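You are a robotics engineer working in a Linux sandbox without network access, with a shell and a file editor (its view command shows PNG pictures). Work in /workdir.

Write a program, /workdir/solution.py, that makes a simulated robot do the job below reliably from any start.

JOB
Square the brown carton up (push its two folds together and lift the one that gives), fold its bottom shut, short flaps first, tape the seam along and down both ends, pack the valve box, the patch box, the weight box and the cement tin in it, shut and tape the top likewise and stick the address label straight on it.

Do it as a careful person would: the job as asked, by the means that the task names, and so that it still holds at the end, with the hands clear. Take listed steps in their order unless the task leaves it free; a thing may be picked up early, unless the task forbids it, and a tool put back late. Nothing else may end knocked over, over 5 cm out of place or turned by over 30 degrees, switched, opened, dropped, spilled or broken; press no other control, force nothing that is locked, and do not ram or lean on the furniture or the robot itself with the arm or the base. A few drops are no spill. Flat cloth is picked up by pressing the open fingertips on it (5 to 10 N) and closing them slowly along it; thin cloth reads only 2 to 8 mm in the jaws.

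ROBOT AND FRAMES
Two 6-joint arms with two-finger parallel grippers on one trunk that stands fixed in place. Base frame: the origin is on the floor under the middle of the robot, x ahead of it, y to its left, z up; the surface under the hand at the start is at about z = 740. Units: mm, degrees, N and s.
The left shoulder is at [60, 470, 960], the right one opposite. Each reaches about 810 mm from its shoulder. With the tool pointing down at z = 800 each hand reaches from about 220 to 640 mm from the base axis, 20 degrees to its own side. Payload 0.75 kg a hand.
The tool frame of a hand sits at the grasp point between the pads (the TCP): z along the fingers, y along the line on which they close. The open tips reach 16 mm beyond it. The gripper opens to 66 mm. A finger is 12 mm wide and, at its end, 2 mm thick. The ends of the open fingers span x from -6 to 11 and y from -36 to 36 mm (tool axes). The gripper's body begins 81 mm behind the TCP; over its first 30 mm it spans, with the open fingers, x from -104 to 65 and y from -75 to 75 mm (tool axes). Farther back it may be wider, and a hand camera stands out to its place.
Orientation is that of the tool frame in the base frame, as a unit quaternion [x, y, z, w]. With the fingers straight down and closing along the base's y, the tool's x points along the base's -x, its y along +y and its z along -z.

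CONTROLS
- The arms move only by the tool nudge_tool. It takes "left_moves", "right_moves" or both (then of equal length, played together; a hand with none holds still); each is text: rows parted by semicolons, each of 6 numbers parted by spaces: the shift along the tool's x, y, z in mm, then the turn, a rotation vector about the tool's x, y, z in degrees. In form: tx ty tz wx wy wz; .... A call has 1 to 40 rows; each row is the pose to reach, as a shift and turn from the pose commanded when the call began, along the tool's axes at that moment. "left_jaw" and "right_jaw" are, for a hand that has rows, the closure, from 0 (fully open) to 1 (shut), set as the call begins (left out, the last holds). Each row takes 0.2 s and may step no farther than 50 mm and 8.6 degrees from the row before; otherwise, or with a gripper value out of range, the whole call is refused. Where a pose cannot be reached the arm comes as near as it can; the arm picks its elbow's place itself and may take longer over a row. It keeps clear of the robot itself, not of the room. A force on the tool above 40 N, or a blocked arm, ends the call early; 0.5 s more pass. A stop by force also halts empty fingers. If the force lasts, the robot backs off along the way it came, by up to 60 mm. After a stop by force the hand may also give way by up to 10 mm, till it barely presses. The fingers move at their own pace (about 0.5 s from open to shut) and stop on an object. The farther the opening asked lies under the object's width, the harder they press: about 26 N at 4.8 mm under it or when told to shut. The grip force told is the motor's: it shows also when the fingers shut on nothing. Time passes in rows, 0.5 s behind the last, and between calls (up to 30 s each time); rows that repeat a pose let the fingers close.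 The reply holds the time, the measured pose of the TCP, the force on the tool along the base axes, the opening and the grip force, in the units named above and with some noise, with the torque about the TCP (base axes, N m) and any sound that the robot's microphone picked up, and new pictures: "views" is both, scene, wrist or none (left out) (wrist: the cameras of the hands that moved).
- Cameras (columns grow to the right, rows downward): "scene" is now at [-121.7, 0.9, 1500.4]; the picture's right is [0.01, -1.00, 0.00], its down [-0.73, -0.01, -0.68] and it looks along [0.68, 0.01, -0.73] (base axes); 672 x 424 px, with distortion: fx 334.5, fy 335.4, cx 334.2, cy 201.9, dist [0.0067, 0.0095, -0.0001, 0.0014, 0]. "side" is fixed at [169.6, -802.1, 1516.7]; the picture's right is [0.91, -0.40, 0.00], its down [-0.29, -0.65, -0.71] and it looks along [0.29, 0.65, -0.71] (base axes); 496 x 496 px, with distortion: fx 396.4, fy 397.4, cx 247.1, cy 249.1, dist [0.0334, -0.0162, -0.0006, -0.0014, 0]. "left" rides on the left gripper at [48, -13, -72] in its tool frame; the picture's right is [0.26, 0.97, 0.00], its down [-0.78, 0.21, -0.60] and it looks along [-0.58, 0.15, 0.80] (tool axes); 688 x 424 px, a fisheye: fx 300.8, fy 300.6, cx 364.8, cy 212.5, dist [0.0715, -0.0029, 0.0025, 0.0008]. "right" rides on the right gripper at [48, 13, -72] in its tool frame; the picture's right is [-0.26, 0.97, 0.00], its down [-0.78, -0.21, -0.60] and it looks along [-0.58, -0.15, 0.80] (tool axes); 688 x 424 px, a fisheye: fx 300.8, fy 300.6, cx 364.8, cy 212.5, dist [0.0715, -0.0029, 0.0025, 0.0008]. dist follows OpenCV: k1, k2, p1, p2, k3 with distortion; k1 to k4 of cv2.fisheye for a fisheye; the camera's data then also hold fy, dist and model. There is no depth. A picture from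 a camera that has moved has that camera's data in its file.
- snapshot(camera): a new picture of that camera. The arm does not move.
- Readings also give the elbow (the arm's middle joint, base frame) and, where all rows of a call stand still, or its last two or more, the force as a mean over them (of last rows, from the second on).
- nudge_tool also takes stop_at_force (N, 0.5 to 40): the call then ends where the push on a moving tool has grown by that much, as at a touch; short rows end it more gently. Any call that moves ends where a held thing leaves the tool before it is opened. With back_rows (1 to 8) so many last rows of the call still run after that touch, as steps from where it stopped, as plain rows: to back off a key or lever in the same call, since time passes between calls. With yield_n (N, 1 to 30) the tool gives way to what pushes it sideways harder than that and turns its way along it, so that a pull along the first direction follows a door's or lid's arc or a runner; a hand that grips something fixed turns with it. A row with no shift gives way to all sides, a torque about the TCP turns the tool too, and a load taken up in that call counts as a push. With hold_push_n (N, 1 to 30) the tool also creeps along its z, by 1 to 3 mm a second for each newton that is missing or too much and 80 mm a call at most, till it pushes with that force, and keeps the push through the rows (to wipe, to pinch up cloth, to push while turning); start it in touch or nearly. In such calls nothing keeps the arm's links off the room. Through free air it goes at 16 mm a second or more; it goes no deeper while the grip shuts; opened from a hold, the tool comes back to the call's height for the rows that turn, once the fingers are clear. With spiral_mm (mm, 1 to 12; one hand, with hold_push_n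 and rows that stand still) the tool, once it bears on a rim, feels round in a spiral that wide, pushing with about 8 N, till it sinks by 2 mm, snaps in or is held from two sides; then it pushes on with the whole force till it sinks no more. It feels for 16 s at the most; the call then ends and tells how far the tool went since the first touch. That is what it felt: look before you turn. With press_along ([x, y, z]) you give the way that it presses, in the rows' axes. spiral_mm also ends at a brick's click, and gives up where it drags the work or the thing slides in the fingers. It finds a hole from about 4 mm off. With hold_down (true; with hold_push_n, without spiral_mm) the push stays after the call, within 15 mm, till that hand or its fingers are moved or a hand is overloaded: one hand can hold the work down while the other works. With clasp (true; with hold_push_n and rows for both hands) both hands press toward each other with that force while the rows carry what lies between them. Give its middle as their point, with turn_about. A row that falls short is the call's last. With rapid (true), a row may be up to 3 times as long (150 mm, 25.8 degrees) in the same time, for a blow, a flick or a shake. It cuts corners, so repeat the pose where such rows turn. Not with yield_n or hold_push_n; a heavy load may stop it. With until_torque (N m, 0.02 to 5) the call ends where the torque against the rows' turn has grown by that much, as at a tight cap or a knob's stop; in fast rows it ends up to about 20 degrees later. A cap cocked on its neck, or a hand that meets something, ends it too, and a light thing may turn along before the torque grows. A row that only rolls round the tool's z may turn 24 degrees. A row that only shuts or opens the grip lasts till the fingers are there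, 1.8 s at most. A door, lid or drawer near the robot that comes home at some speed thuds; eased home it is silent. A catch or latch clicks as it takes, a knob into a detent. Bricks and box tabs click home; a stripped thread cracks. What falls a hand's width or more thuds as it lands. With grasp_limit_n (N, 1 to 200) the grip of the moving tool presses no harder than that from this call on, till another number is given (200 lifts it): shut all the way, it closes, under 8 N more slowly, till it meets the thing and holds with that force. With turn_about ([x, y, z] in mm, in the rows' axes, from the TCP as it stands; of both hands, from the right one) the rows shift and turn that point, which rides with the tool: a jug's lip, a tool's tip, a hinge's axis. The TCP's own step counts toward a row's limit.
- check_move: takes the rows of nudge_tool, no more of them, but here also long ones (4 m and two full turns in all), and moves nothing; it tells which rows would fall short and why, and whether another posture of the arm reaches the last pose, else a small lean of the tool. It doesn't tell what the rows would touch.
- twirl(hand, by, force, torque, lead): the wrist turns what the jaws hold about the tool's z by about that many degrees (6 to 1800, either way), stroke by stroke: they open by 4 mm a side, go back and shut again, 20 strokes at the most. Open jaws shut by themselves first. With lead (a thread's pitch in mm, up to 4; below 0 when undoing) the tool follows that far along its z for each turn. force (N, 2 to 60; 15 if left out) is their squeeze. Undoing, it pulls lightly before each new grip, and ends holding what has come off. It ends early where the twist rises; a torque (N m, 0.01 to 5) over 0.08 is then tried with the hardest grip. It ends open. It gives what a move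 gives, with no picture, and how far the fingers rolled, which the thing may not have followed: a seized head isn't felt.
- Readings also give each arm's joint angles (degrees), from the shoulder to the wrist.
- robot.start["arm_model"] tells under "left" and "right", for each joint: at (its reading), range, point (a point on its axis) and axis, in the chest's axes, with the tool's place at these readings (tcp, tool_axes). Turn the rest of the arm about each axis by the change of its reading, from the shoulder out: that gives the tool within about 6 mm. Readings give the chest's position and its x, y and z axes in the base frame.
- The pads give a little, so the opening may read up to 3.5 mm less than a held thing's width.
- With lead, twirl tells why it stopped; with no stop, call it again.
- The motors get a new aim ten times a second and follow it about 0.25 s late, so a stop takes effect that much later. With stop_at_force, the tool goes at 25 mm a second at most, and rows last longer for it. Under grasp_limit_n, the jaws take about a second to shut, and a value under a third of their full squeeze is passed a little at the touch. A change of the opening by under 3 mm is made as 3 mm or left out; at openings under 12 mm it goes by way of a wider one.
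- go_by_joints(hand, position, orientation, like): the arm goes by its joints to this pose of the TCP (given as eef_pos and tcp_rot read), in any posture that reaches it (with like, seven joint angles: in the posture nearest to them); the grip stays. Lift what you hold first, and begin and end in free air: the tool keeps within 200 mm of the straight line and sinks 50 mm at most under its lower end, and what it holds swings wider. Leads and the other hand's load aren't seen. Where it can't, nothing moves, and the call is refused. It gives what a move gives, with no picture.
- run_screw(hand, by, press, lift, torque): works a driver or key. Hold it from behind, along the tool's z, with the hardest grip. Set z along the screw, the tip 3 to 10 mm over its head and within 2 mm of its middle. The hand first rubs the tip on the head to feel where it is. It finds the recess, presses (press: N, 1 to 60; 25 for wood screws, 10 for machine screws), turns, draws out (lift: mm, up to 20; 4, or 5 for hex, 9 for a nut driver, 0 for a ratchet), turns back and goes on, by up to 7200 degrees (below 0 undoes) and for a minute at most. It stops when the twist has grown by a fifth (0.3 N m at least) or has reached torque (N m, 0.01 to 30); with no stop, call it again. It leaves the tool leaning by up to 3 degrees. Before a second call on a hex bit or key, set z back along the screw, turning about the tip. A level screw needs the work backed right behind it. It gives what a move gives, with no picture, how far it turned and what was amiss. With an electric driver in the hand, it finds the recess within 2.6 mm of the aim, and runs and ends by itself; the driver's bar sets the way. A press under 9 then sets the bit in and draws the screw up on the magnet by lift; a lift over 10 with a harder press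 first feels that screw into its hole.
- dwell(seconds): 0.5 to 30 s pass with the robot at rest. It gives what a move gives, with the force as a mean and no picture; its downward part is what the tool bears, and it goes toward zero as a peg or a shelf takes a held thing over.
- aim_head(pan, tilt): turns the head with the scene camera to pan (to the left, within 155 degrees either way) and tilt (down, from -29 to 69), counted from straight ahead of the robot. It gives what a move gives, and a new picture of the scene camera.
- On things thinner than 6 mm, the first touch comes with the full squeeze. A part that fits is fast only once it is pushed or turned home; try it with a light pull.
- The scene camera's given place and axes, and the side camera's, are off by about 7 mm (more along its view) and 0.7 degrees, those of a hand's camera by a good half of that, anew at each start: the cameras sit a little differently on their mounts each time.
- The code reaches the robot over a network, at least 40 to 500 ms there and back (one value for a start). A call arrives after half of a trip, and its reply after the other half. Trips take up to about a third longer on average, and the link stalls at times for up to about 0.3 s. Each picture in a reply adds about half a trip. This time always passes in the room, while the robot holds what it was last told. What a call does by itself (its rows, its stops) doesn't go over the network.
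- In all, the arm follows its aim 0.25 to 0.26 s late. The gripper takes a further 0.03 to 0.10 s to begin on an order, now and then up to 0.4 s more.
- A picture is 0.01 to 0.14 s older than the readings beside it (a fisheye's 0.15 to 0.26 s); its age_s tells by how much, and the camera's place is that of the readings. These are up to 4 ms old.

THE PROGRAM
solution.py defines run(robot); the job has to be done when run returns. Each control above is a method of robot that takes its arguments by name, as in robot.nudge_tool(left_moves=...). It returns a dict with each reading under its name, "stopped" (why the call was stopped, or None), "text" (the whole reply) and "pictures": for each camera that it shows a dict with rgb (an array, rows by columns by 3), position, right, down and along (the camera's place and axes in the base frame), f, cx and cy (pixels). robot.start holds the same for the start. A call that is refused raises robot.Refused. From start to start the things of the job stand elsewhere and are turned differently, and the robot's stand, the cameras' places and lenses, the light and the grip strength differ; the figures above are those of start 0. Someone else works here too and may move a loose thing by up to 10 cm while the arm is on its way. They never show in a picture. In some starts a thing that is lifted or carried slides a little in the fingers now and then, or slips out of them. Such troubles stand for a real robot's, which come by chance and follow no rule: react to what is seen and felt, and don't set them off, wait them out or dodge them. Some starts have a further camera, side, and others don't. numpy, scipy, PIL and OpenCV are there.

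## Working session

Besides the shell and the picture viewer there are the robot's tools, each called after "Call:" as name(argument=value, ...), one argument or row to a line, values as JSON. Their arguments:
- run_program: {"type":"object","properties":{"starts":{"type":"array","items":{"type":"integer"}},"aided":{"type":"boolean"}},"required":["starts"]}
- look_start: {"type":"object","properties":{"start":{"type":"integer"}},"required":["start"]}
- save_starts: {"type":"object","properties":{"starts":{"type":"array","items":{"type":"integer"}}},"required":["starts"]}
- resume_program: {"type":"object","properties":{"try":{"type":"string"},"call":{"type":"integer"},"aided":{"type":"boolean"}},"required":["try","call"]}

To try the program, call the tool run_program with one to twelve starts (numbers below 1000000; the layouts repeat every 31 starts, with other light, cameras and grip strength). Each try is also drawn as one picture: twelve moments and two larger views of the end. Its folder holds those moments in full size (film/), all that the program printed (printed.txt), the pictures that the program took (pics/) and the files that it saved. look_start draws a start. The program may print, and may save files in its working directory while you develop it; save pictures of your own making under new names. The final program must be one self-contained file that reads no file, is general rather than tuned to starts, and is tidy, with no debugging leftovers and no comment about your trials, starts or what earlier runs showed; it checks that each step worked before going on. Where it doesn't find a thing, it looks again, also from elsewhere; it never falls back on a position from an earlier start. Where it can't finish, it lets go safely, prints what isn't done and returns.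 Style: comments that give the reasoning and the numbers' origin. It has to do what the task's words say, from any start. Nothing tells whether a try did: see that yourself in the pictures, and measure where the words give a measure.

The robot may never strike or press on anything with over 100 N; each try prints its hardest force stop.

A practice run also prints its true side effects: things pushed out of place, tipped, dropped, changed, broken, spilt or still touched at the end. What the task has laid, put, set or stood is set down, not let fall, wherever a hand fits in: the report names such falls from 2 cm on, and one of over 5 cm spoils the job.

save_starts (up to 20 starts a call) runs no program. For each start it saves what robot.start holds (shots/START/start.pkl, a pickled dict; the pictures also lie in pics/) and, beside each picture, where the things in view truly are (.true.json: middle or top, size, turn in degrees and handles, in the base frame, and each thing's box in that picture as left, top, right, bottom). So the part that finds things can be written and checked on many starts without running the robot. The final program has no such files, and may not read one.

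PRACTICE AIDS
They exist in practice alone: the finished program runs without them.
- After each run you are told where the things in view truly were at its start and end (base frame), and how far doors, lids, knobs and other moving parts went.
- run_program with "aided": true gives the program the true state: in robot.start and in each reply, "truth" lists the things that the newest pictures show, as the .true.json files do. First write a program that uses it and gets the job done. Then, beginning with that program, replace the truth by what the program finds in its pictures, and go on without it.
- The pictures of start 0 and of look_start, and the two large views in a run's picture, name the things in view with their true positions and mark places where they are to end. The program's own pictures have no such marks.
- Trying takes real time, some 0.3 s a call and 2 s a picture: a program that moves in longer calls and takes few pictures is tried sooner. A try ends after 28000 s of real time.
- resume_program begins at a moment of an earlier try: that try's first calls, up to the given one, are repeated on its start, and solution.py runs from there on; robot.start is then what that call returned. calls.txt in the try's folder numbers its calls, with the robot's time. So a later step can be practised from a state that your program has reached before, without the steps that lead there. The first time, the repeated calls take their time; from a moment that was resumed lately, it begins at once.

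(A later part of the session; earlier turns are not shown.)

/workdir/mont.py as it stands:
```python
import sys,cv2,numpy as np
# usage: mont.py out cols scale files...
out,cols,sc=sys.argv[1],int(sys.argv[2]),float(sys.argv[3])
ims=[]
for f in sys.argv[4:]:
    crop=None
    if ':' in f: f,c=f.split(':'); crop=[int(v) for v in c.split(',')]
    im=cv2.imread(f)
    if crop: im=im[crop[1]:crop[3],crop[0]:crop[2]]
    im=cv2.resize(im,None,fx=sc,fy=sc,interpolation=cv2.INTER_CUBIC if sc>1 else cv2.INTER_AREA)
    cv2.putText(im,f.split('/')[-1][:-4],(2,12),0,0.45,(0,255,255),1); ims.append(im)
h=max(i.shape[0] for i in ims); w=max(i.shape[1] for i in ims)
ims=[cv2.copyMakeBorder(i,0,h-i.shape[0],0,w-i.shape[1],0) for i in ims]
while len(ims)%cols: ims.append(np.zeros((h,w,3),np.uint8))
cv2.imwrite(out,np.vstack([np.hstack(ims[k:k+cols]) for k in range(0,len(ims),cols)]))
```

Call:
run_program(
  starts=[112,113,114,115,116,117],
)

```text
start 112: the program ran to its end; ended at 1775 s after 695 calls; force stops 0; side effects: none; picture: runs/141_start112/film.png
truly, at the start (base frame, mm): brown carton middle [383.0, -177.0, 742.0], turned -85.0 degrees; valve box middle [310.0, 129.0, 761.0], turned -22.0 degrees; brown carton inside top [339.0, -181.0, 828.0], turned -85.0 degrees; patch box middle [327.0, 247.0, 756.0], turned 3.0 degrees; weight box middle [453.0, 143.0, 757.0], turned -133.0 degrees; cement tin middle [399.0, 9.0, 766.0], turned 175.0 degrees; address label middle [576.0, 36.0, 815.0], turned -118.0 degrees; brown carton left bottom flap middle [291.0, -150.0, 749.0], turned to 0.0 degrees (shut 90.0, open 0.0); brown carton left wall middle [380.0, -142.0, 749.0], turned to 2.0 degrees (shut 90.0, open 0.0); brown carton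 front bottom flap middle [290.0, -185.0, 742.0], turned to 0.0 degrees (shut 90.0, open 0.0); brown carton left top flap middle [470.0, -135.0, 749.0], turned to 0.0 degrees (shut 90.0, open 0.0); brown carton front top flap middle [477.0, -169.0, 742.0], turned to 0.0 degrees (shut 90.0, open 0.0); brown carton back bottom flap middle [304.0, -355.0, 752.0], turned to 0.0 degrees (shut 90.0, open 0.0); brown carton back wall middle [398.0, -346.0, 752.0], turned to 178.0 degrees (shut 90.0, open 0.0); brown carton right bottom flap middle [311.0, -389.0, 745.0], turned to -0.0 degrees (shut 90.0, open 0.0); brown carton right wall middle [401.0, -382.0, 745.0], turned to 2.0 degrees (shut 90.0, open 0.0)
truly, at the end (base frame, mm): brown carton middle [491.0, -112.0, 792.0], turned -54.0 degrees; valve box middle [466.0, -143.0, 767.0], turned 122.0 degrees; brown carton inside top [421.0, -163.0, 748.0], turned -54.0 degrees; patch box middle [367.0, -156.0, 763.0], turned -52.0 degrees; weight box middle [412.0, -85.0, 782.0], turned 122.0 degrees; cement tin middle [425.0, -230.0, 773.0], turned -159.0 degrees; address label middle [458.0, -143.0, 845.0], turned -144.0 degrees; brown carton right top flap middle [468.0, -228.0, 839.0], turned to 90.0 degrees (shut 90.0, open 0.0); brown carton back top flap middle [388.0, -192.0, 843.0], turned to 90.1 degrees (shut 90.0, open 0.0); brown carton front top flap middle [456.0, -138.0, 843.0], turned to 90.3 degrees (shut 90.0, open 0.0); brown carton right wall middle [494.0, -263.0, 792.0], turned to 89.0 degrees (shut 90.0, open 0.0)
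truly, parts that move: brown carton left bottom flap turns from 90 (shut) to 0 (open) degrees: 0 at the start, 0 to 113.2 on the way, 89.7 at the end; brown carton left wall turns from 90 (shut) to 0 (open) degrees: 2 at the start, 2 to 135 on the way, 89 at the end; brown carton front bottom flap turns from 90 (shut) to 0 (open) degrees: 0 at the start, -1.5 to 90.3 on the way, 90 at the end; brown carton left top flap turns from 90 (shut) to 0 (open) degrees: 0 at the start, 0 to 105.5 on the way, 90 at the end; brown carton front top flap turns from 90 (shut) to 0 (open) degrees: 0 at the start, -1.1 to 90.3 on the way, 90.3 at the end; brown carton back bottom flap turns from 90 (shut) to 0 (open) degrees: 0 at the start, -1.5 to 90.3 on the way, 90 at the end; brown carton back wall turns from 90 (shut) to 0 (open) degrees: 178 at the start, 45 to 178 on the way, 91 at the end; brown carton right bottom flap turns from 90 (shut) to 0 (open) degrees: -0 at the start, -0 to 118 on the way, 89.7 at the end
Trying again, as the carton won't slide to its place.
Done: the carton is packed, taped and labelled.

start 113: the program ran to its end; ended at 1297 s after 655 calls; force stops 0; side effects: none; picture: runs/141_start113/film.png
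truly, at the start (base frame, mm): brown carton middle [396.0, -129.0, 742.0], turned -98.0 degrees; valve box middle [470.0, 227.0, 761.0], turned 78.0 degrees; brown carton inside top [352.0, -123.0, 828.0], turned -98.0 degrees; patch box middle [335.0, 97.0, 756.0], turned -9.0 degrees; weight box middle [341.0, 291.0, 757.0], turned -93.0 degrees; cement tin middle [437.0, 81.0, 766.0], turned -34.0 degrees; address label middle [582.0, 108.0, 815.0], turned -111.0 degrees; brown carton left bottom flap middle [312.0, -82.0, 749.0], turned to 0.0 degrees (shut 90.0, open 0.0); brown carton front bottom flap middle [303.0, -116.0, 742.0], turned to 0.0 degrees (shut 90.0, open 0.0); brown carton left wall middle [401.0, -94.0, 749.0], turned to 2.0 degrees (shut 90.0, open 0.0); spare tape roll middle [470.0, 350.0, 764.0], turned -90.0 degrees; brown carton left top flap middle [490.0, -106.0, 749.0], turned to 0.0 degrees (shut 90.0, open 0.0); brown carton back bottom flap middle [280.0, -284.0, 752.0], turned to 0.0 degrees (shut 90.0, open 0.0); brown carton front top flap middle [489.0, -142.0, 742.0], turned to 0.0 degrees (shut 90.0, open 0.0); brown carton back wall middle [373.0, -297.0, 752.0], turned to 178.0 degrees (shut 90.0, open 0.0); brown carton right bottom flap middle [279.0, -320.0, 745.0], turned to -0.0 degrees (shut 90.0, open 0.0)
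truly, at the end (base frame, mm): brown carton middle [474.0, -133.0, 792.0], turned -53.0 degrees; valve box middle [481.0, -202.0, 768.0], turned -60.0 degrees; brown carton inside top [404.0, -185.0, 748.0], turned -53.0 degrees; patch box middle [352.0, -177.0, 763.0], turned -53.0 degrees; weight box middle [421.0, -137.0, 763.0], turned -52.0 degrees; cement tin middle [412.0, -249.0, 773.0], turned -83.0 degrees; address label middle [446.0, -162.0, 845.0], turned -143.0 degrees; brown carton right top flap middle [452.0, -251.0, 839.0], turned to 90.0 degrees (shut 90.0, open 0.0); brown carton back top flap middle [373.0, -216.0, 843.0], turned to 90.2 degrees (shut 90.0, open 0.0); brown carton front top flap middle [439.0, -159.0, 843.0], turned to 90.3 degrees (shut 90.0, open 0.0); brown carton right wall middle [479.0, -285.0, 792.0], turned to 88.2 degrees (shut 90.0, open 0.0); brown carton left top flap middle [359.0, -124.0, 839.0], turned to 90.0 degrees (shut 90.0, open 0.0)
truly, parts that move: brown carton left bottom flap turns from 90 (shut) to 0 (open) degrees: 0 at the start, 0 to 116 on the way, 89.7 at the end; brown carton front bottom flap turns from 90 (shut) to 0 (open) degrees: 0 at the start, -1.5 to 90.3 on the way, 90 at the end; brown carton left wall turns from 90 (shut) to 0 (open) degrees: 2 at the start, 2 to 132.5 on the way, 88.2 at the end; brown carton left top flap turns from 90 (shut) to 0 (open) degrees: 0 at the start, 0 to 121 on the way, 90 at the end; brown carton back bottom flap turns from 90 (shut) to 0 (open) degrees: 0 at the start, -1.5 to 90.3 on the way, 90 at the end; brown carton front top flap turns from 90 (shut) to 0 (open) degrees: 0 at the start, -0.8 to 90.3 on the way, 90.3 at the end; brown carton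 back wall turns from 90 (shut) to 0 (open) degrees: 178 at the start, 47.5 to 178 on the way, 91.8 at the end; brown carton right bottom flap turns from 90 (shut) to 0 (open) degrees: -0 at the start, -0 to 119.8 on the way, 89.7 at the end
Trying again, as the patch box isn't in the jaws.
Done: the carton is packed, taped and labelled.

start 114: the program ran to its end; ended at 1327 s after 596 calls; force stops 0; side effects: none; picture: runs/141_start114/film.png
truly, at the start (base frame, mm): valve box middle [365.0, 47.0, 761.0], turned 4.0 degrees; brown carton inside top [470.0, -185.0, 828.0], turned -92.0 degrees; patch box middle [403.0, 198.0, 756.0], turned 108.0 degrees; weight box middle [499.0, 138.0, 757.0], turned -173.0 degrees; cement tin middle [461.0, 3.0, 766.0], turned 43.0 degrees; address label middle [600.0, 78.0, 815.0], turned -97.0 degrees; brown carton front bottom flap middle [421.0, -183.0, 742.0], turned to 0.0 degrees (shut 90.0, open 0.0); brown carton left bottom flap middle [426.0, -148.0, 749.0], turned to 0.0 degrees (shut 90.0, open 0.0); brown carton back bottom flap middle [416.0, -353.0, 752.0], turned to 0.0 degrees (shut 90.0, open 0.0); brown carton left wall middle [516.0, -151.0, 749.0], turned to 2.0 degrees (shut 90.0, open 0.0); brown carton back wall middle [510.0, -356.0, 752.0], turned to 178.0 degrees (shut 90.0, open 0.0); brown carton right bottom flap middle [419.0, -388.0, 745.0], turned to -0.0 degrees (shut 90.0, open 0.0); brown carton right wall middle [509.0, -391.0, 745.0], turned to 2.0 degrees (shut 90.0, open 0.0); spare tape roll middle [520.0, 300.0, 764.0], turned -90.0 degrees; brown carton left top flap middle [606.0, -153.0, 749.0], turned to 0.0 degrees (shut 90.0, open 0.0); brown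 carton front top flap middle [608.0, -189.0, 742.0], turned to 0.0 degrees (shut 90.0, open 0.0)
truly, at the end (base frame, mm): brown carton middle [462.0, -132.0, 792.0], turned -53.0 degrees; valve box middle [459.0, -206.0, 768.0], turned 124.0 degrees; brown carton inside top [393.0, -184.0, 748.0], turned -53.0 degrees; patch box middle [340.0, -182.0, 763.0], turned -51.0 degrees; weight box middle [402.0, -138.0, 764.0], turned 128.0 degrees; cement tin middle [395.0, -251.0, 773.0], turned 60.0 degrees; address label middle [428.0, -163.0, 845.0], turned -143.0 degrees; brown carton right top flap middle [441.0, -250.0, 839.0], turned to 90.0 degrees (shut 90.0, open 0.0); brown carton back top flap middle [361.0, -215.0, 843.0], turned to 90.1 degrees (shut 90.0, open 0.0); brown carton front top flap middle [427.0, -158.0, 843.0], turned to 90.3 degrees (shut 90.0, open 0.0); brown carton right wall middle [468.0, -283.0, 792.0], turned to 88.2 degrees (shut 90.0, open 0.0)
truly, parts that move: brown carton front bottom flap turns from 90 (shut) to 0 (open) degrees: 0 at the start, 0 to 90.3 on the way, 90 at the end; brown carton left bottom flap turns from 90 (shut) to 0 (open) degrees: 0 at the start, 0 to 109 on the way, 89.7 at the end; brown carton back bottom flap turns from 90 (shut) to 0 (open) degrees: 0 at the start, 0 to 90.3 on the way, 90 at the end; brown carton left wall turns from 90 (shut) to 0 (open) degrees: 2 at the start, 2 to 133.1 on the way, 88.2 at the end; brown carton back wall turns from 90 (shut) to 0 (open) degrees: 178 at the start, 46.9 to 178 on the way, 91.8 at the end; brown carton right bottom flap turns from 90 (shut) to 0 (open) degrees: -0 at the start, -0.2 to 120.1 on the way, 89.7 at the end; brown carton right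 wall turns from 90 (shut) to 0 (open) degrees: 2 at the start, 2 to 133.1 on the way, 88.2 at the end; brown carton left top flap turns from 90 (shut) to 0 (open) degrees: 0 at the start, 0 to 115.9 on the way, 90 at the end
Done: the carton is packed, taped and labelled.

start 115: the program ran to its end; ended at 1501 s after 656 calls; force stops 2, the hardest at 48 N; side effects: none; picture: runs/141_start115/film.png
truly, at the start (base frame, mm): valve box middle [318.0, -77.0, 761.0], turned -86.0 degrees; brown carton inside top [422.0, -263.0, 828.0], turned -97.0 degrees; patch box middle [342.0, 25.0, 756.0], turned 169.0 degrees; weight box middle [467.0, 140.0, 757.0], turned -9.0 degrees; cement tin middle [402.0, -67.0, 766.0], turned -125.0 degrees; address label middle [572.0, 13.0, 815.0], turned -78.0 degrees; brown carton left wall middle [471.0, -234.0, 749.0], turned to 2.0 degrees (shut 90.0, open 0.0); brown carton front bottom flap middle [374.0, -257.0, 742.0], turned to 0.0 degrees (shut 90.0, open 0.0); brown carton left bottom flap middle [382.0, -222.0, 749.0], turned to 0.0 degrees (shut 90.0, open 0.0); brown carton back wall middle [445.0, -437.0, 752.0], turned to 178.0 degrees (shut 90.0, open 0.0); brown carton back bottom flap middle [352.0, -425.0, 752.0], turned to 0.0 degrees (shut 90.0, open 0.0); brown carton left top flap middle [560.0, -245.0, 749.0], turned to 0.0 degrees (shut 90.0, open 0.0); brown carton front top flap middle [560.0, -280.0, 742.0], turned to 0.0 degrees (shut 90.0, open 0.0); brown carton right wall middle [441.0, -472.0, 745.0], turned to 2.0 degrees (shut 90.0, open 0.0); brown carton right bottom flap middle [351.0, -460.0, 745.0], turned to -0.0 degrees (shut 90.0, open 0.0); brown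 carton back top flap middle [538.0, -449.0, 752.0], turned to 0.0 degrees (shut 90.0, open 0.0)
truly, at the end (base frame, mm): brown carton middle [469.0, -129.0, 792.0], turned -50.0 degrees; valve box middle [470.0, -203.0, 768.0], turned 124.0 degrees; brown carton inside top [402.0, -185.0, 748.0], turned -50.0 degrees; patch box middle [340.0, -184.0, 763.0], turned -51.0 degrees; weight box middle [402.0, -135.0, 764.0], turned 129.0 degrees; cement tin middle [405.0, -249.0, 773.0], turned -104.0 degrees; address label middle [435.0, -161.0, 845.0], turned -139.0 degrees; brown carton right top flap middle [452.0, -243.0, 839.0], turned to 90.0 degrees (shut 90.0, open 0.0); brown carton back top flap middle [366.0, -210.0, 843.0], turned to 90.1 degrees (shut 90.0, open 0.0); brown carton front top flap middle [436.0, -157.0, 843.0], turned to 90.3 degrees (shut 90.0, open 0.0); brown carton right wall middle [479.0, -277.0, 792.0], turned to 91.2 degrees (shut 90.0, open 0.0)
truly, parts that move: brown carton left wall turns from 90 (shut) to 0 (open) degrees: 2 at the start, 2 to 133.6 on the way, 91.2 at the end; brown carton front bottom flap turns from 90 (shut) to 0 (open) degrees: 0 at the start, 0 to 90.3 on the way, 90 at the end; brown carton left bottom flap turns from 90 (shut) to 0 (open) degrees: 0 at the start, 0 to 108.4 on the way, 89.7 at the end; brown carton back wall turns from 90 (shut) to 0 (open) degrees: 178 at the start, 46.4 to 178 on the way, 88.8 at the end; brown carton back bottom flap turns from 90 (shut) to 0 (open) degrees: 0 at the start, -1.1 to 90.3 on the way, 90 at the end; brown carton left top flap turns from 90 (shut) to 0 (open) degrees: 0 at the start, 0 to 113.6 on the way, 90 at the end; brown carton front top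 flap turns from 90 (shut) to 0 (open) degrees: 0 at the start, -2 to 90.3 on the way, 90.3 at the end; brown carton right wall turns from 90 (shut) to 0 (open) degrees: 2 at the start, 2 to 133.6 on the way, 91.2 at the end
Trying again, as a move was stopped in row 2 (right hand): the force on the tool passed its limit at 48 N (the readings are from after the stop); the commanded pose is now the measured one.
Trying again, as a move was stopped in row 2 (right hand): the force on the tool passed its limit at 48 N (the readings are from after the stop); the commanded pose is now the measured one.
Done: the carton is packed, taped and labelled.

start 116: the program ran to its end; ended at 1230 s after 619 calls; force stops 0; side effects: none; picture: runs/141_start116/film.png
truly, at the start (base frame, mm): brown carton middle [498.0, -215.0, 742.0], turned -103.0 degrees; valve box middle [369.0, -9.0, 761.0], turned 98.0 degrees; brown carton inside top [455.0, -205.0, 828.0], turned -103.0 degrees; patch box middle [350.0, 126.0, 756.0], turned -87.0 degrees; weight box middle [453.0, 40.0, 757.0], turned 169.0 degrees; cement tin middle [538.0, 149.0, 766.0], turned 155.0 degrees; address label middle [555.0, 30.0, 815.0], turned -90.0 degrees; brown carton front bottom flap middle [407.0, -194.0, 742.0], turned to 0.0 degrees (shut 90.0, open 0.0); brown carton left bottom flap middle [418.0, -161.0, 749.0], turned to 0.0 degrees (shut 90.0, open 0.0); brown carton back bottom flap middle [369.0, -360.0, 752.0], turned to 0.0 degrees (shut 90.0, open 0.0); spare tape roll middle [470.0, 250.0, 764.0], turned -90.0 degrees; brown carton left wall middle [506.0, -181.0, 749.0], turned to 2.0 degrees (shut 90.0, open 0.0); brown carton right bottom flap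 middle [365.0, -395.0, 745.0], turned to -0.0 degrees (shut 90.0, open 0.0); brown carton back wall middle [461.0, -381.0, 752.0], turned to 178.0 degrees (shut 90.0, open 0.0); label feeder middle [581.0, 30.0, 777.0], turned -90.0 degrees; brown carton left top flap middle [594.0, -201.0, 749.0], turned to 0.0 degrees (shut 90.0, open 0.0)
truly, at the end (base frame, mm): brown carton middle [478.0, -121.0, 792.0], turned -51.0 degrees; valve box middle [480.0, -192.0, 768.0], turned 127.0 degrees; brown carton inside top [410.0, -175.0, 748.0], turned -51.0 degrees; patch box middle [353.0, -170.0, 763.0], turned -53.0 degrees; weight box middle [411.0, -121.0, 764.0], turned 135.0 degrees; cement tin middle [416.0, -242.0, 773.0], turned 128.0 degrees; address label middle [449.0, -147.0, 845.0], turned -140.0 degrees; brown carton right top flap middle [460.0, -237.0, 839.0], turned to 90.0 degrees (shut 90.0, open 0.0); brown carton back top flap middle [378.0, -205.0, 843.0], turned to 90.1 degrees (shut 90.0, open 0.0); brown carton front top flap middle [444.0, -148.0, 843.0], turned to 90.3 degrees (shut 90.0, open 0.0); brown carton right wall middle [488.0, -271.0, 792.0], turned to 89.3 degrees (shut 90.0, open 0.0)
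truly, parts that move: brown carton front bottom flap turns from 90 (shut) to 0 (open) degrees: 0 at the start, -1.5 to 90.3 on the way, 90 at the end; brown carton left bottom flap turns from 90 (shut) to 0 (open) degrees: 0 at the start, 0 to 116.2 on the way, 89.7 at the end; brown carton back bottom flap turns from 90 (shut) to 0 (open) degrees: 0 at the start, -1.5 to 90.3 on the way, 90 at the end; brown carton left wall turns from 90 (shut) to 0 (open) degrees: 2 at the start, 2 to 133.3 on the way, 89.3 at the end; brown carton right bottom flap turns from 90 (shut) to 0 (open) degrees: -0 at the start, -0 to 119.1 on the way, 89.7 at the end; brown carton back wall turns from 90 (shut) to 0 (open) degrees: 178 at the start, 46.7 to 178 on the way, 90.7 at the end; brown carton left top flap turns from 90 (shut) to 0 (open) degrees: 0 at the start, 0 to 118.7 on the way, 90 at the end; brown carton back top flap turns from 90 (shut) to 0 (open) degrees: 0 at the start, 0 to 90.3 on the way, 90.1 at the end
Done: the carton is packed, taped and labelled.

start 117: the program ran to its end; ended at 1376 s after 646 calls; force stops 0; side effects: none; picture: runs/141_start117/film.png
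truly, at the start (base frame, mm): valve box middle [314.0, 68.0, 761.0], turned -11.0 degrees; brown carton inside top [436.0, -171.0, 828.0], turned -94.0 degrees; patch box middle [338.0, 211.0, 756.0], turned -79.0 degrees; weight box middle [474.0, 192.0, 757.0], turned -9.0 degrees; cement tin middle [423.0, 14.0, 766.0], turned 105.0 degrees; address label middle [513.0, 69.0, 815.0], turned -88.0 degrees; brown carton front bottom flap middle [386.0, -167.0, 742.0], turned to 0.0 degrees (shut 90.0, open 0.0); brown carton back bottom flap middle [374.0, -337.0, 752.0], turned to 0.0 degrees (shut 90.0, open 0.0); brown carton left bottom flap middle [393.0, -133.0, 749.0], turned to 0.0 degrees (shut 90.0, open 0.0); brown carton right bottom flap middle [375.0, -372.0, 745.0], turned to -0.0 degrees (shut 90.0, open 0.0); brown carton back wall middle [467.0, -344.0, 752.0], turned to 178.0 degrees (shut 90.0, open 0.0); brown carton left wall middle [483.0, -140.0, 749.0], turned to 2.0 degrees (shut 90.0, open 0.0); brown carton right wall middle [464.0, -379.0, 745.0], turned to 2.0 degrees (shut 90.0, open 0.0); brown carton front top flap middle [574.0, -182.0, 742.0], turned to 0.0 degrees (shut 90.0, open 0.0); brown carton left top flap middle [572.0, -146.0, 749.0], turned to 0.0 degrees (shut 90.0, open 0.0); brown carton back top flap middle [561.0, -351.0, 752.0], turned to 0.0 degrees (shut 90.0, open 0.0)
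truly, at the end (base frame, mm): brown carton middle [475.0, -123.0, 792.0], turned -48.0 degrees; valve box middle [472.0, -197.0, 768.0], turned -50.0 degrees; brown carton inside top [410.0, -181.0, 748.0], turned -48.0 degrees; patch box middle [357.0, -180.0, 763.0], turned 133.0 degrees; weight box middle [413.0, -124.0, 764.0], turned 134.0 degrees; cement tin middle [416.0, -247.0, 773.0], turned 135.0 degrees; address label middle [443.0, -153.0, 845.0], turned -138.0 degrees; brown carton right top flap middle [461.0, -236.0, 839.0], turned to 90.0 degrees (shut 90.0, open 0.0); brown carton back top flap middle [373.0, -205.0, 843.0], turned to 90.1 degrees (shut 90.0, open 0.0); brown carton front top flap middle [443.0, -152.0, 843.0], turned to 90.3 degrees (shut 90.0, open 0.0); brown carton right wall middle [489.0, -270.0, 792.0], turned to 92.1 degrees (shut 90.0, open 0.0); brown carton left top flap middle [355.0, -121.0, 839.0], turned to 90.0 degrees (shut 90.0, open 0.0)
truly, parts that move: brown carton front bottom flap turns from 90 (shut) to 0 (open) degrees: 0 at the start, -1.4 to 90.3 on the way, 90 at the end; brown carton back bottom flap turns from 90 (shut) to 0 (open) degrees: 0 at the start, -1.5 to 90.3 on the way, 90 at the end; brown carton left bottom flap turns from 90 (shut) to 0 (open) degrees: 0 at the start, 0 to 112.2 on the way, 89.7 at the end; brown carton right bottom flap turns from 90 (shut) to 0 (open) degrees: -0 at the start, -0 to 117.9 on the way, 89.7 at the end; brown carton back wall turns from 90 (shut) to 0 (open) degrees: 178 at the start, 47.3 to 178 on the way, 87.9 at the end; brown carton left wall turns from 90 (shut) to 0 (open) degrees: 2 at the start, 2 to 132.7 on the way, 92.1 at the end; brown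 carton right wall turns from 90 (shut) to 0 (open) degrees: 2 at the start, 2 to 132.7 on the way, 92.1 at the end; brown carton front top flap turns from 90 (shut) to 0 (open) degrees: 0 at the start, -3.3 to 90.3 on the way, 90.3 at the end
Done: the carton is packed, taped and labelled.
```

```bash
cd /workdir && cat sheet.py && python3 sheet.py 141 112 113 114 115 116 117; ls runs/141_start112 runs/141_start112/film; ls runs/141_start112/pics | wc -l
```

```text
# sheet.py RUN starts... : per start: bottom tape (head, far end), contents, top tape far end, end picture
import sys,glob,json,cv2,numpy as np,os
run=sys.argv[1]; rows=[]
def proj(j,p):
    d=np.array(p)-j['position']; return j['cx']+j['f']*(d@j['right'])/(d@j['along']), j['cy']+j['f']*(d@j['down'])/(d@j['along'])
def head(f,p,half=62):
    j=json.load(open(f[:-3]+'json')); u,v=[int(x) for x in proj(j,p)]
    return cv2.resize(cv2.imread(f)[v-half:v+half,u-half:u+half],(250,250),interpolation=cv2.INTER_CUBIC)
def hand(f):
    return cv2.resize(cv2.imread(f)[0:380,170:550],(250,250),interpolation=cv2.INTER_AREA)
for s in sys.argv[2:]:
    P=sorted(glob.glob(f'runs/{run}_start{s}/pics/*.png'),key=lambda f:int(os.path.basename(f).split('_')[0]))
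    cam=[os.path.basename(f)[:-4].split('_')[1] for f in P]; num=[int(os.path.basename(f).split('_')[0]) for f in P]
    chk=[k for k in range(2,len(P)) if cam[k-2:k+1]==['scene','scene','right'] and num[k-1]==num[k-2]+1 and num[k]>100]
    lefts=[k for k in range(len(P)) if cam[k]=='left' and chk and chk[0]<k<chk[-1]]
    b=[k for k in chk if k<lefts[0]][-1]; t=chk[-1]
    ims=[head(P[b-1],(385,-182,850)),hand(P[b]),hand(P[lefts[-1]]),hand(P[t]),head(P[-1],(400,-182,800),55)]
    for im,k in zip(ims,(b-1,b,lefts[-1],t,-1)): cv2.putText(im,f'{s}:{num[k]}',(2,12),0,0.45,(0,255,255),1)
    rows.append(np.hstack(ims))
cv2.imwrite('v/a.png',np.vstack(rows))
runs/141_start112:
calls.txt
film
film.png
pics
printed.txt
solution.py

runs/141_start112/film:
00_0s.png
01_88s.png
02_277s.png
03_481s.png
04_673s.png
05_890s.png
06_992s.png
07_1246s.png
08_1457s.png
09_1655s.png
10_1774s.png
11_1775s.png
206
```

View /workdir/v/a.png

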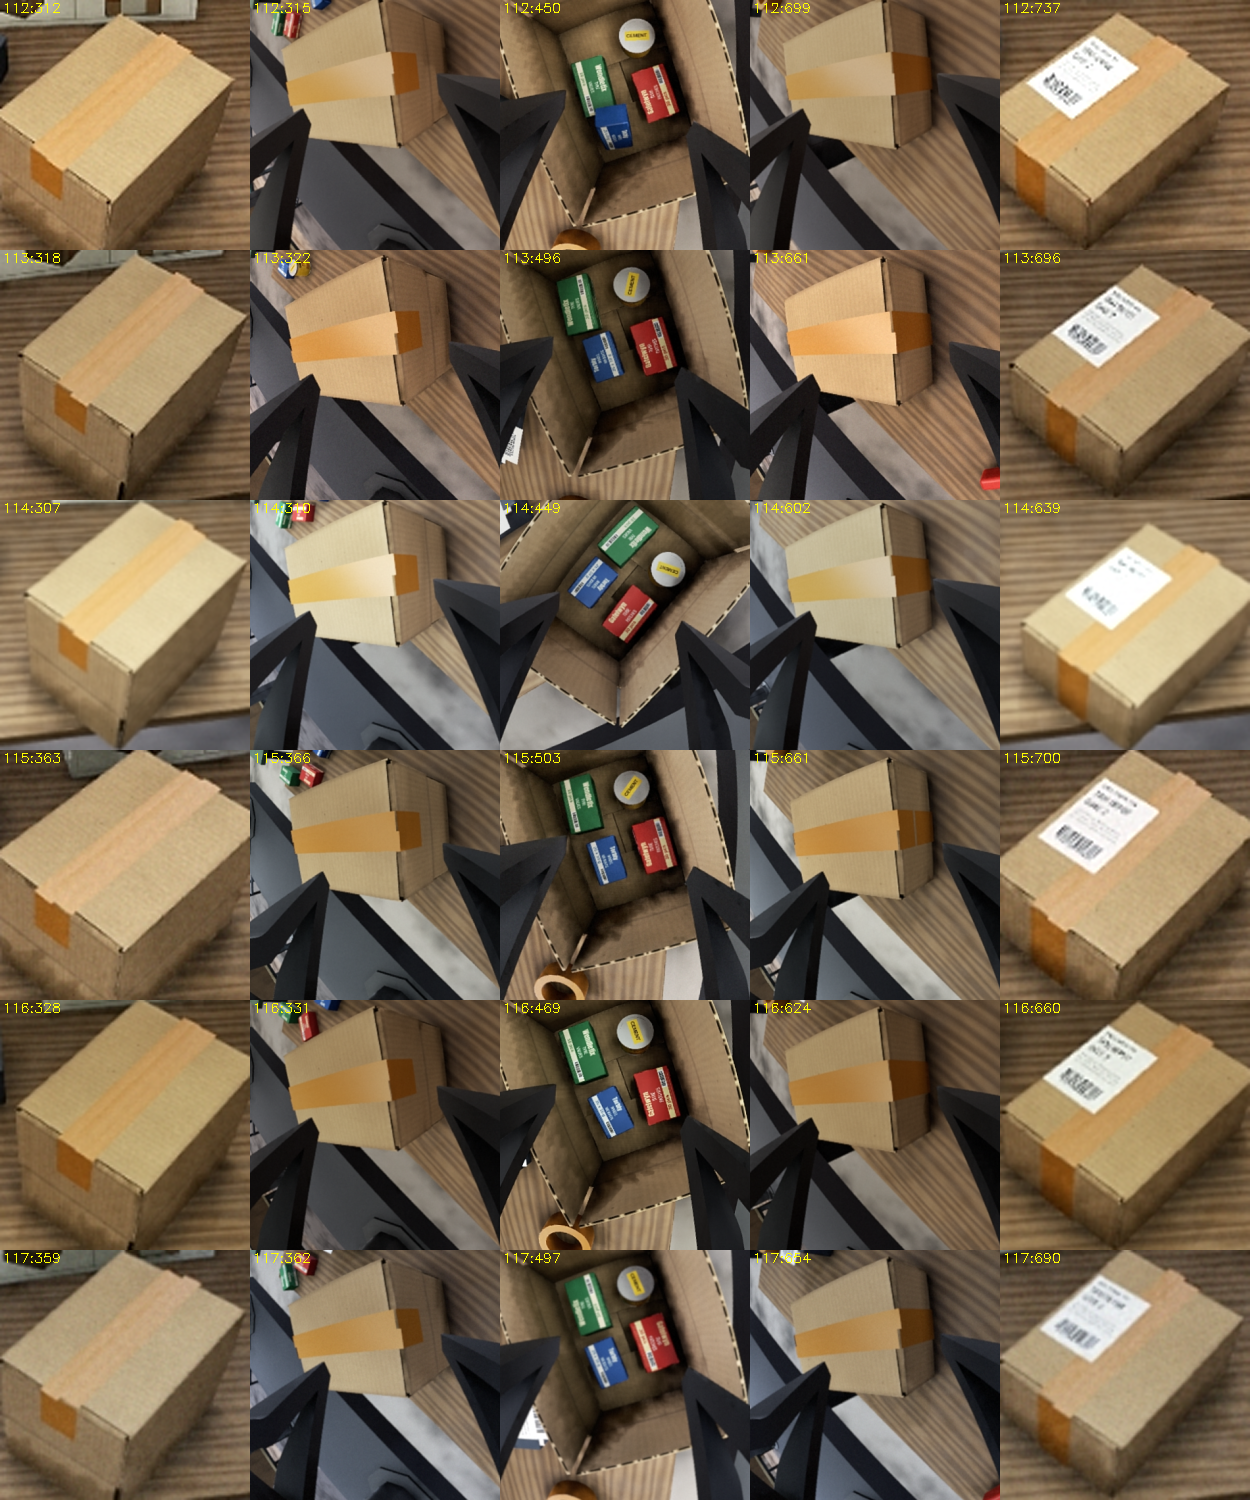

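```bash
cd /workdir && ls runs/141_start112/pics/*.png | sed 's/.*\///; s/.png//' | tr '\n' ' '; echo; grep -n -i "stop" runs/141_start115/calls.txt | cut -c1-300 | head; head -5 runs/141_start115/calls.txt | cut -c1-300
```

```text
000_left 000_right 000_scene 000_side 005_left 006_right 008_left 010_right 011_scene 012_scene 013_scene 014_scene 015_scene 016_scene 017_scene 018_scene 020_left 021_right 024_left 025_right 028_left 029_right 032_left 033_right 036_left 037_right 039_left 041_right 045_scene 046_scene 048_scene 050_scene 052_scene 054_scene 056_scene 060_left 081_left 101_scene 112_scene 148_scene 159_scene 171_scene 174_scene 186_scene 223_scene 227_right 230_right 240_right 243_right 247_right 259_right 278_right 294_right 308_scene 311_scene 312_scene 315_right 318_scene 334_scene 349_scene 352_scene 357_left 375_scene 378_scene 381_left 398_scene 401_left 404_scene 407_left 424_scene 427_scene 430_left 447_scene 450_left 453_scene 468_scene 481_scene 494_scene 507_scene 524_scene 537_scene 549_scene 562_scene 575_scene 610_scene 614_right 617_right 626_right 629_right 633_right 646_right 664_right 678_right 692_scene 695_scene 696_scene 699_right 702_scene 704_scene 707_left 722_right 736_scene 737_scene 
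1 0.9 s go_by_joints
2 2.0 s go_by_joints
3 4.8 s nudge_tool
4 5.2 s snapshot
5 5.7 s snapshot
```

```bash
cd /workdir && sed -n 194,400p src/g_job.py
```

```text
        return good_solid(good).clearance(self.sweep) < 12

    def awkward(self, good):
        """Whether the good is easier to take now than it will be when it is to be packed."""
        holds = self.holds(good)
        return holds and not self.packing(good, self.packing_spot, min(8, holds[0][0] - 3))

    def holds(self, good, top=None, gone=(), cramped=False):
        """The grasps that there are room and reach for: (score, slant, grasp, wrist's bend), best first.
        The open carton stands at top, and the goods named in gone are packed."""
        found = []
        for slant, grasp in grasps(good, cramped):
            path = taking(good.frame @ grasp)
            balls = hand_balls(L, path[:3] + [backed(path[2], mm) for mm in (10, 20, 30)], good.opening)
            room = self.room.clearance(balls, skip=(good.name, "carton", *gone) + ("nook",) * cramped)
            room = room if top is None else min(room, carton_solid(top, FLAP).clearance(balls))
            # The balls are some mm fatter than the fingers. The feeder is only known from the head's picture, to 6 mm.
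            if room > -4:
                room = min(room, self.room.clearance(balls, only=("feeder",)) - 6)
                found += [(min(room, 10) + min(slack, 15) / 3, slant, grasp, np.sign(q[4])) for slack, q in ways(L, path) if slack > 2]
        return sorted(found, key=lambda f: -f[0])

    def packing(self, good, top, least=-4):
        """A grasp with which the good comes down nearly level in the carton, the wrist's bend and top; or None."""
        wanted = SLOTS[good.name][2]
        holds = self.holds(good, top, list(SIZES)[:list(SIZES).index(good.name)])
        for score, slant, grasp, bend in sorted(holds, key=lambda h: abs(h[1] - wanted) / 2 - h[0]):
            if abs(slant - wanted) < 20 and score > least:
                return grasp, bend, top
        return None

    def parking(self, good, top, cramped):
        """A grasp, the wrist's bend and the nearest place out of the way from where the good can be packed, or None."""
        here, room, holds = good.frame, self.room, self.holds(good, top, cramped=cramped)
        yaws = (yaw_of(here),) if good.round else (-40, 0, 45, 90, 140, 180, -135, -90)
        spots = grid(np.arange(room.front + 35, 620, 15), np.arange(60, room.left - 30, 15), yaws)
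        others = [name for name in self.goods if name != good.name] + ["stand"]
        for spot in sorted(spots, key=lambda s: norm(s[:2] - here[:2, 3]) + 0.3 * abs(wrap(s[2] - yaw_of(here)))) if holds else ():
            there = good.moved(level(*spot))
            balls = placed(there.frame, good_balls(good))
            if (balls[:, 0].min() < room.front + 12 or balls[:, 1].max() > room.left - 15 or room.clearance(balls, only=FIXED) < 14
                    or room.clearance(balls, only=others) < 28 or good_solid(there).clearance(self.sweep) < 22
                    or not self.packing(there, self.packing_spot, 12)):
                continue
            again = [hold for hold in self.holds(there, cramped=cramped) if hold[0] > 9]
            for _, _, grasp, bend in holds:
                if any(np.allclose(grasp, hold[2]) and bend == hold[3] for hold in again):
                    return grasp, bend, there
        return None

    def doubt(self, good):
        """Gives up on the good as it was seen, so that it is looked for anew before the next try."""
        del self.room.solids[good.name]
        raise Trouble(f"no way is found to take the {good.name}")

    def take(self, name, choose):
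        """Grasps a good. choose(good) gives (grasp, wrist's bend, where it is to go); that last is returned.

        The hand's camera looks last, as the good may have been moved while the arm was on its way."""
        bot, arm, last_miss = self.bot, self.bot.arm[L], 99
        for look in range(4):
            before = self.goods[name]
            choice = choose(before)
            if choice is None:
                self.doubt(before)
            grasp, bend, goal = choice
            bot.travel(L, taking(before.frame @ grasp), bend)
            bot.grip({L: before.opening}, 2)
            found = find_good(bot.see(L), name, lambda p: norm(p[:2] - before.frame[:2, 3]) < 130)
            if found and found[0][0] < 3.5:
                miss, good = found[0]
                # Partly hidden by a neighbour or in its shade, it may seem to lie on another face.
                if good.size != before.size and (miss > last_miss or choose(good) is None):
                    break
                last_miss = miss
                turn = 0 if good.round else wrap(yaw_of(good.frame) - yaw_of(before.frame), 180)
                self.note_good(good.moved(level(*good.frame[:2, 3], yaw_of(before.frame) + turn)))
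                if good.size == before.size and gap(good.frame, before.frame)[0] < 15 and abs(turn) < 12:
                    break
            elif look < 3:
                self.see_good(name)
        else:
            # The fingers may hide a good from their own camera; the head's fit is then good enough for the jaws.
            if self.goods[name] is not before:
                raise Trouble(f"the {name} isn't seen clearly")
        good = self.goods[name]
        path = taking(good.frame @ grasp)
        bot.move({L: path[1]})
        bot.settle(L)
        # A finger's thick root may meet a neighbour in the last mm; the good is then gripped a little higher.
        # If the good has been moved since the look, a finger lands on it with over 20 mm still to go.
        ahead = path[2][:3, 2]
        for short in (10, 5, 0):
            bot.move({L: backed(path[2], short)}, mm=12)
            log("descent", short, "lag %.1f" % arm.lag(ahead), arm.force, name)  # dev
            if arm.bears(ahead, 4):
                break
        else:
            bot.settle(L)
        if short + arm.lag(ahead) > 15:
            raise Trouble(f"a finger has landed on the {name}")
        rep("at good", [L])  # dev
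        del self.room.solids[name]
        # Enough for the heaviest good, and gentle on the boxes.
        bot.grip({L: 0}, 7, grasp_limit_n=15)
        rep("gripped", [L])  # dev
        if not good.size[1] - 12 < arm.width < good.opening - 3:
            raise Trouble(f"the {name} isn't in the jaws")
        grasp = backed(grasp, max(0, short + arm.lag(ahead)))
        arm.carry(placed(inv(grasp), good_balls(good)))
        self.carried = good, grasp, bend
        # From under the label's free end it is drawn out before it is lifted; the fingers take 10 mm.
        for _ in range(6):
            if self.room.clearance(placed(arm.aim, arm.load), only=("nook",)) < 10:
                bot.shift({L: Z - 10 * self.label[:3, 0]})
        bot.move({L: taking(arm.aim)[3]}, mm=16)
        return goal

    def release(self):
        self.bot.arm[L].load = None
        self.bot.grip({L: self.carried[0].opening})
        self.carried = None

    def set_down(self, there):
        bot, (_, grasp, bend) = self.bot, self.carried
        tool = there.frame @ grasp
        bot.travel(L, [shifted(tool, 80 * Z), tool], bend)
        bot.move({L: shifted(tool, 15 * Z)}, mm=16)
        bot.settle(L)
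        bot.move({L: shifted(tool, -3 * Z)}, mm=6)
        rep("put", [L])  # dev
        self.release()
        bot.move({L: taking(tool)[1::-1]}, mm=20)
        self.note_good(there)

    def rearrange(self, has_to_move, top=None):
        """Parks the goods that have to move, and those that are awkward; each once at the most.
        One that is hemmed in is freed by moving its nearest neighbour, and a cramped grasp is the last resort."""
        unmoved = list(self.goods.values())
        while True:
            waiting = sorted(filter(has_to_move, unmoved), key=lambda good: -good.frame[1, 3])
            near = sorted(unmoved, key=lambda good: gap(good.frame, waiting[0].frame)[0]) if waiting else []
            options = [(good, False) for good in waiting + list(filter(self.awkward, unmoved)) + near] + [(good, True) for good in waiting]
            good = next((good for good, cramped in options if self.parking(good, top, cramped)), None)
            if good is None:
                break
            self.set_down(self.take(good.name, lambda seen: self.parking(seen, top, False) or self.parking(seen, top, True)))
            unmoved.remove(good)
        if waiting:
            self.doubt(waiting[0])

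    def make_room(self):
        if self.again and self.sweep is None:
            self.look_round()
        self.plan()
        self.rearrange(self.in_the_way)

    # ------------------------------------------------------------ squaring up

    def slide_flat(self):
        """Presses on the flat carton and drags it to the chosen spot: the pads hold it better than the bench does."""
        bot, around = self.bot, FIXED + tuple(SIZES)
        bot.clear_off(L)
        for drags in range(12):
            bot.clear_off(R)
            self.see_flat(bot.see(), (*self.flat[:2, 3], yaw_of(self.flat)), (110, 110), 24)
            far, turn = gap(self.flat, self.squaring_spot)
            log("margin", self.squaring_margin(self.flat, around), far, turn)  # dev
            if far < 25 + 5 * drags and turn < 6 + drags and self.squaring_margin(self.flat, around) > 8 - drags:
                return
            point, shift, frames = self.next_drag(self.flat, around)
            bot.travel(R, [on_flat(point, 60), on_flat(point, -7), on_flat(point + shift, -7)])
            bot.move({R: on_flat(point, 2)}, mm=12, jaws={R: 0})
            # 6 mm of give in the arm presses with about 14 N, and then the hand trails by 4 mm.
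            bot.press({R: -3 * Z}, {R: 5})
            bot.shift({R: shift + 4 * unit(shift)}, mm=12, rest=1)
            bot.shift({R: 70 * Z}, mm=20)
            self.flat = frames[-1]
        raise Trouble("the flat carton won't slide")

    def pry_open(self):
        """Pushes the folds together and carries the right one up, till the walls stand. Returns the flat carton's frame."""
        bot, left, right = self.bot, self.bot.arm[L], self.bot.arm[R]
        paths = squaring_paths(self.flat)
        for hand in (L, R):
            bot.travel(hand, paths[hand])
        bot.move({hand: shifted(paths[hand][1], 18 * Z) for hand in (L, R)}, jaws={L: OPEN, R: OPEN})
        bot.settle(L, R)
        # Both hands feel for the bench. The left stays pressed on it, as a stop. The right fold is 4 mm above it.
        bot.shift({L: -18 * Z, R: -18 * Z}, mm=6)
        bot.press({L: -2.5 * Z, R: -2 * Z}, {L: 5.5, R: 3})
        rep("touch")  # dev
        if max(at(arm.pose, TIP * Z)[2] for arm in (left, right)) > TABLE + 11:
            raise Trouble("a hand has come down on the flat carton")
        height = right.pose[2, 3] + 4
        bot.move({R: pose((*right.aim[:2, 3], height), right.aim[:3, :3])})
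        bot.settle(R)
        # With less than about 24 N the carton tips up without opening.
        push = self.flat[:3, 1]
        for _ in range(16):
            bot.shift({R: 5 * push + np.clip(height - right.pose[2, 3], -2, 2) * Z}, mm=3)
            if right.lag(push) > 19 or right.force @ push < -28:
                break
        else:
            raise Trouble("the flat carton gives no hold")
        log("push", "lag %.1f" % right.lag(push), "z %.1f" % (right.pose[2, 3] - height), right.force, left.force)  # dev
        bot.shift({R: 45 * Z + 3 * push}, mm=5)
```

```bash
cd /workdir && P=runs/141_start112/pics; python3 mont.py v/a.png 3 0.75 $P/349_scene.png $P/352_scene.png $P/357_left.png $P/375_scene.png $P/378_scene.png $P/381_left.png $P/398_scene.png $P/401_left.png $P/404_scene.png $P/407_left.png $P/427_scene.png $P/430_left.png
```

```text
(no output)
```

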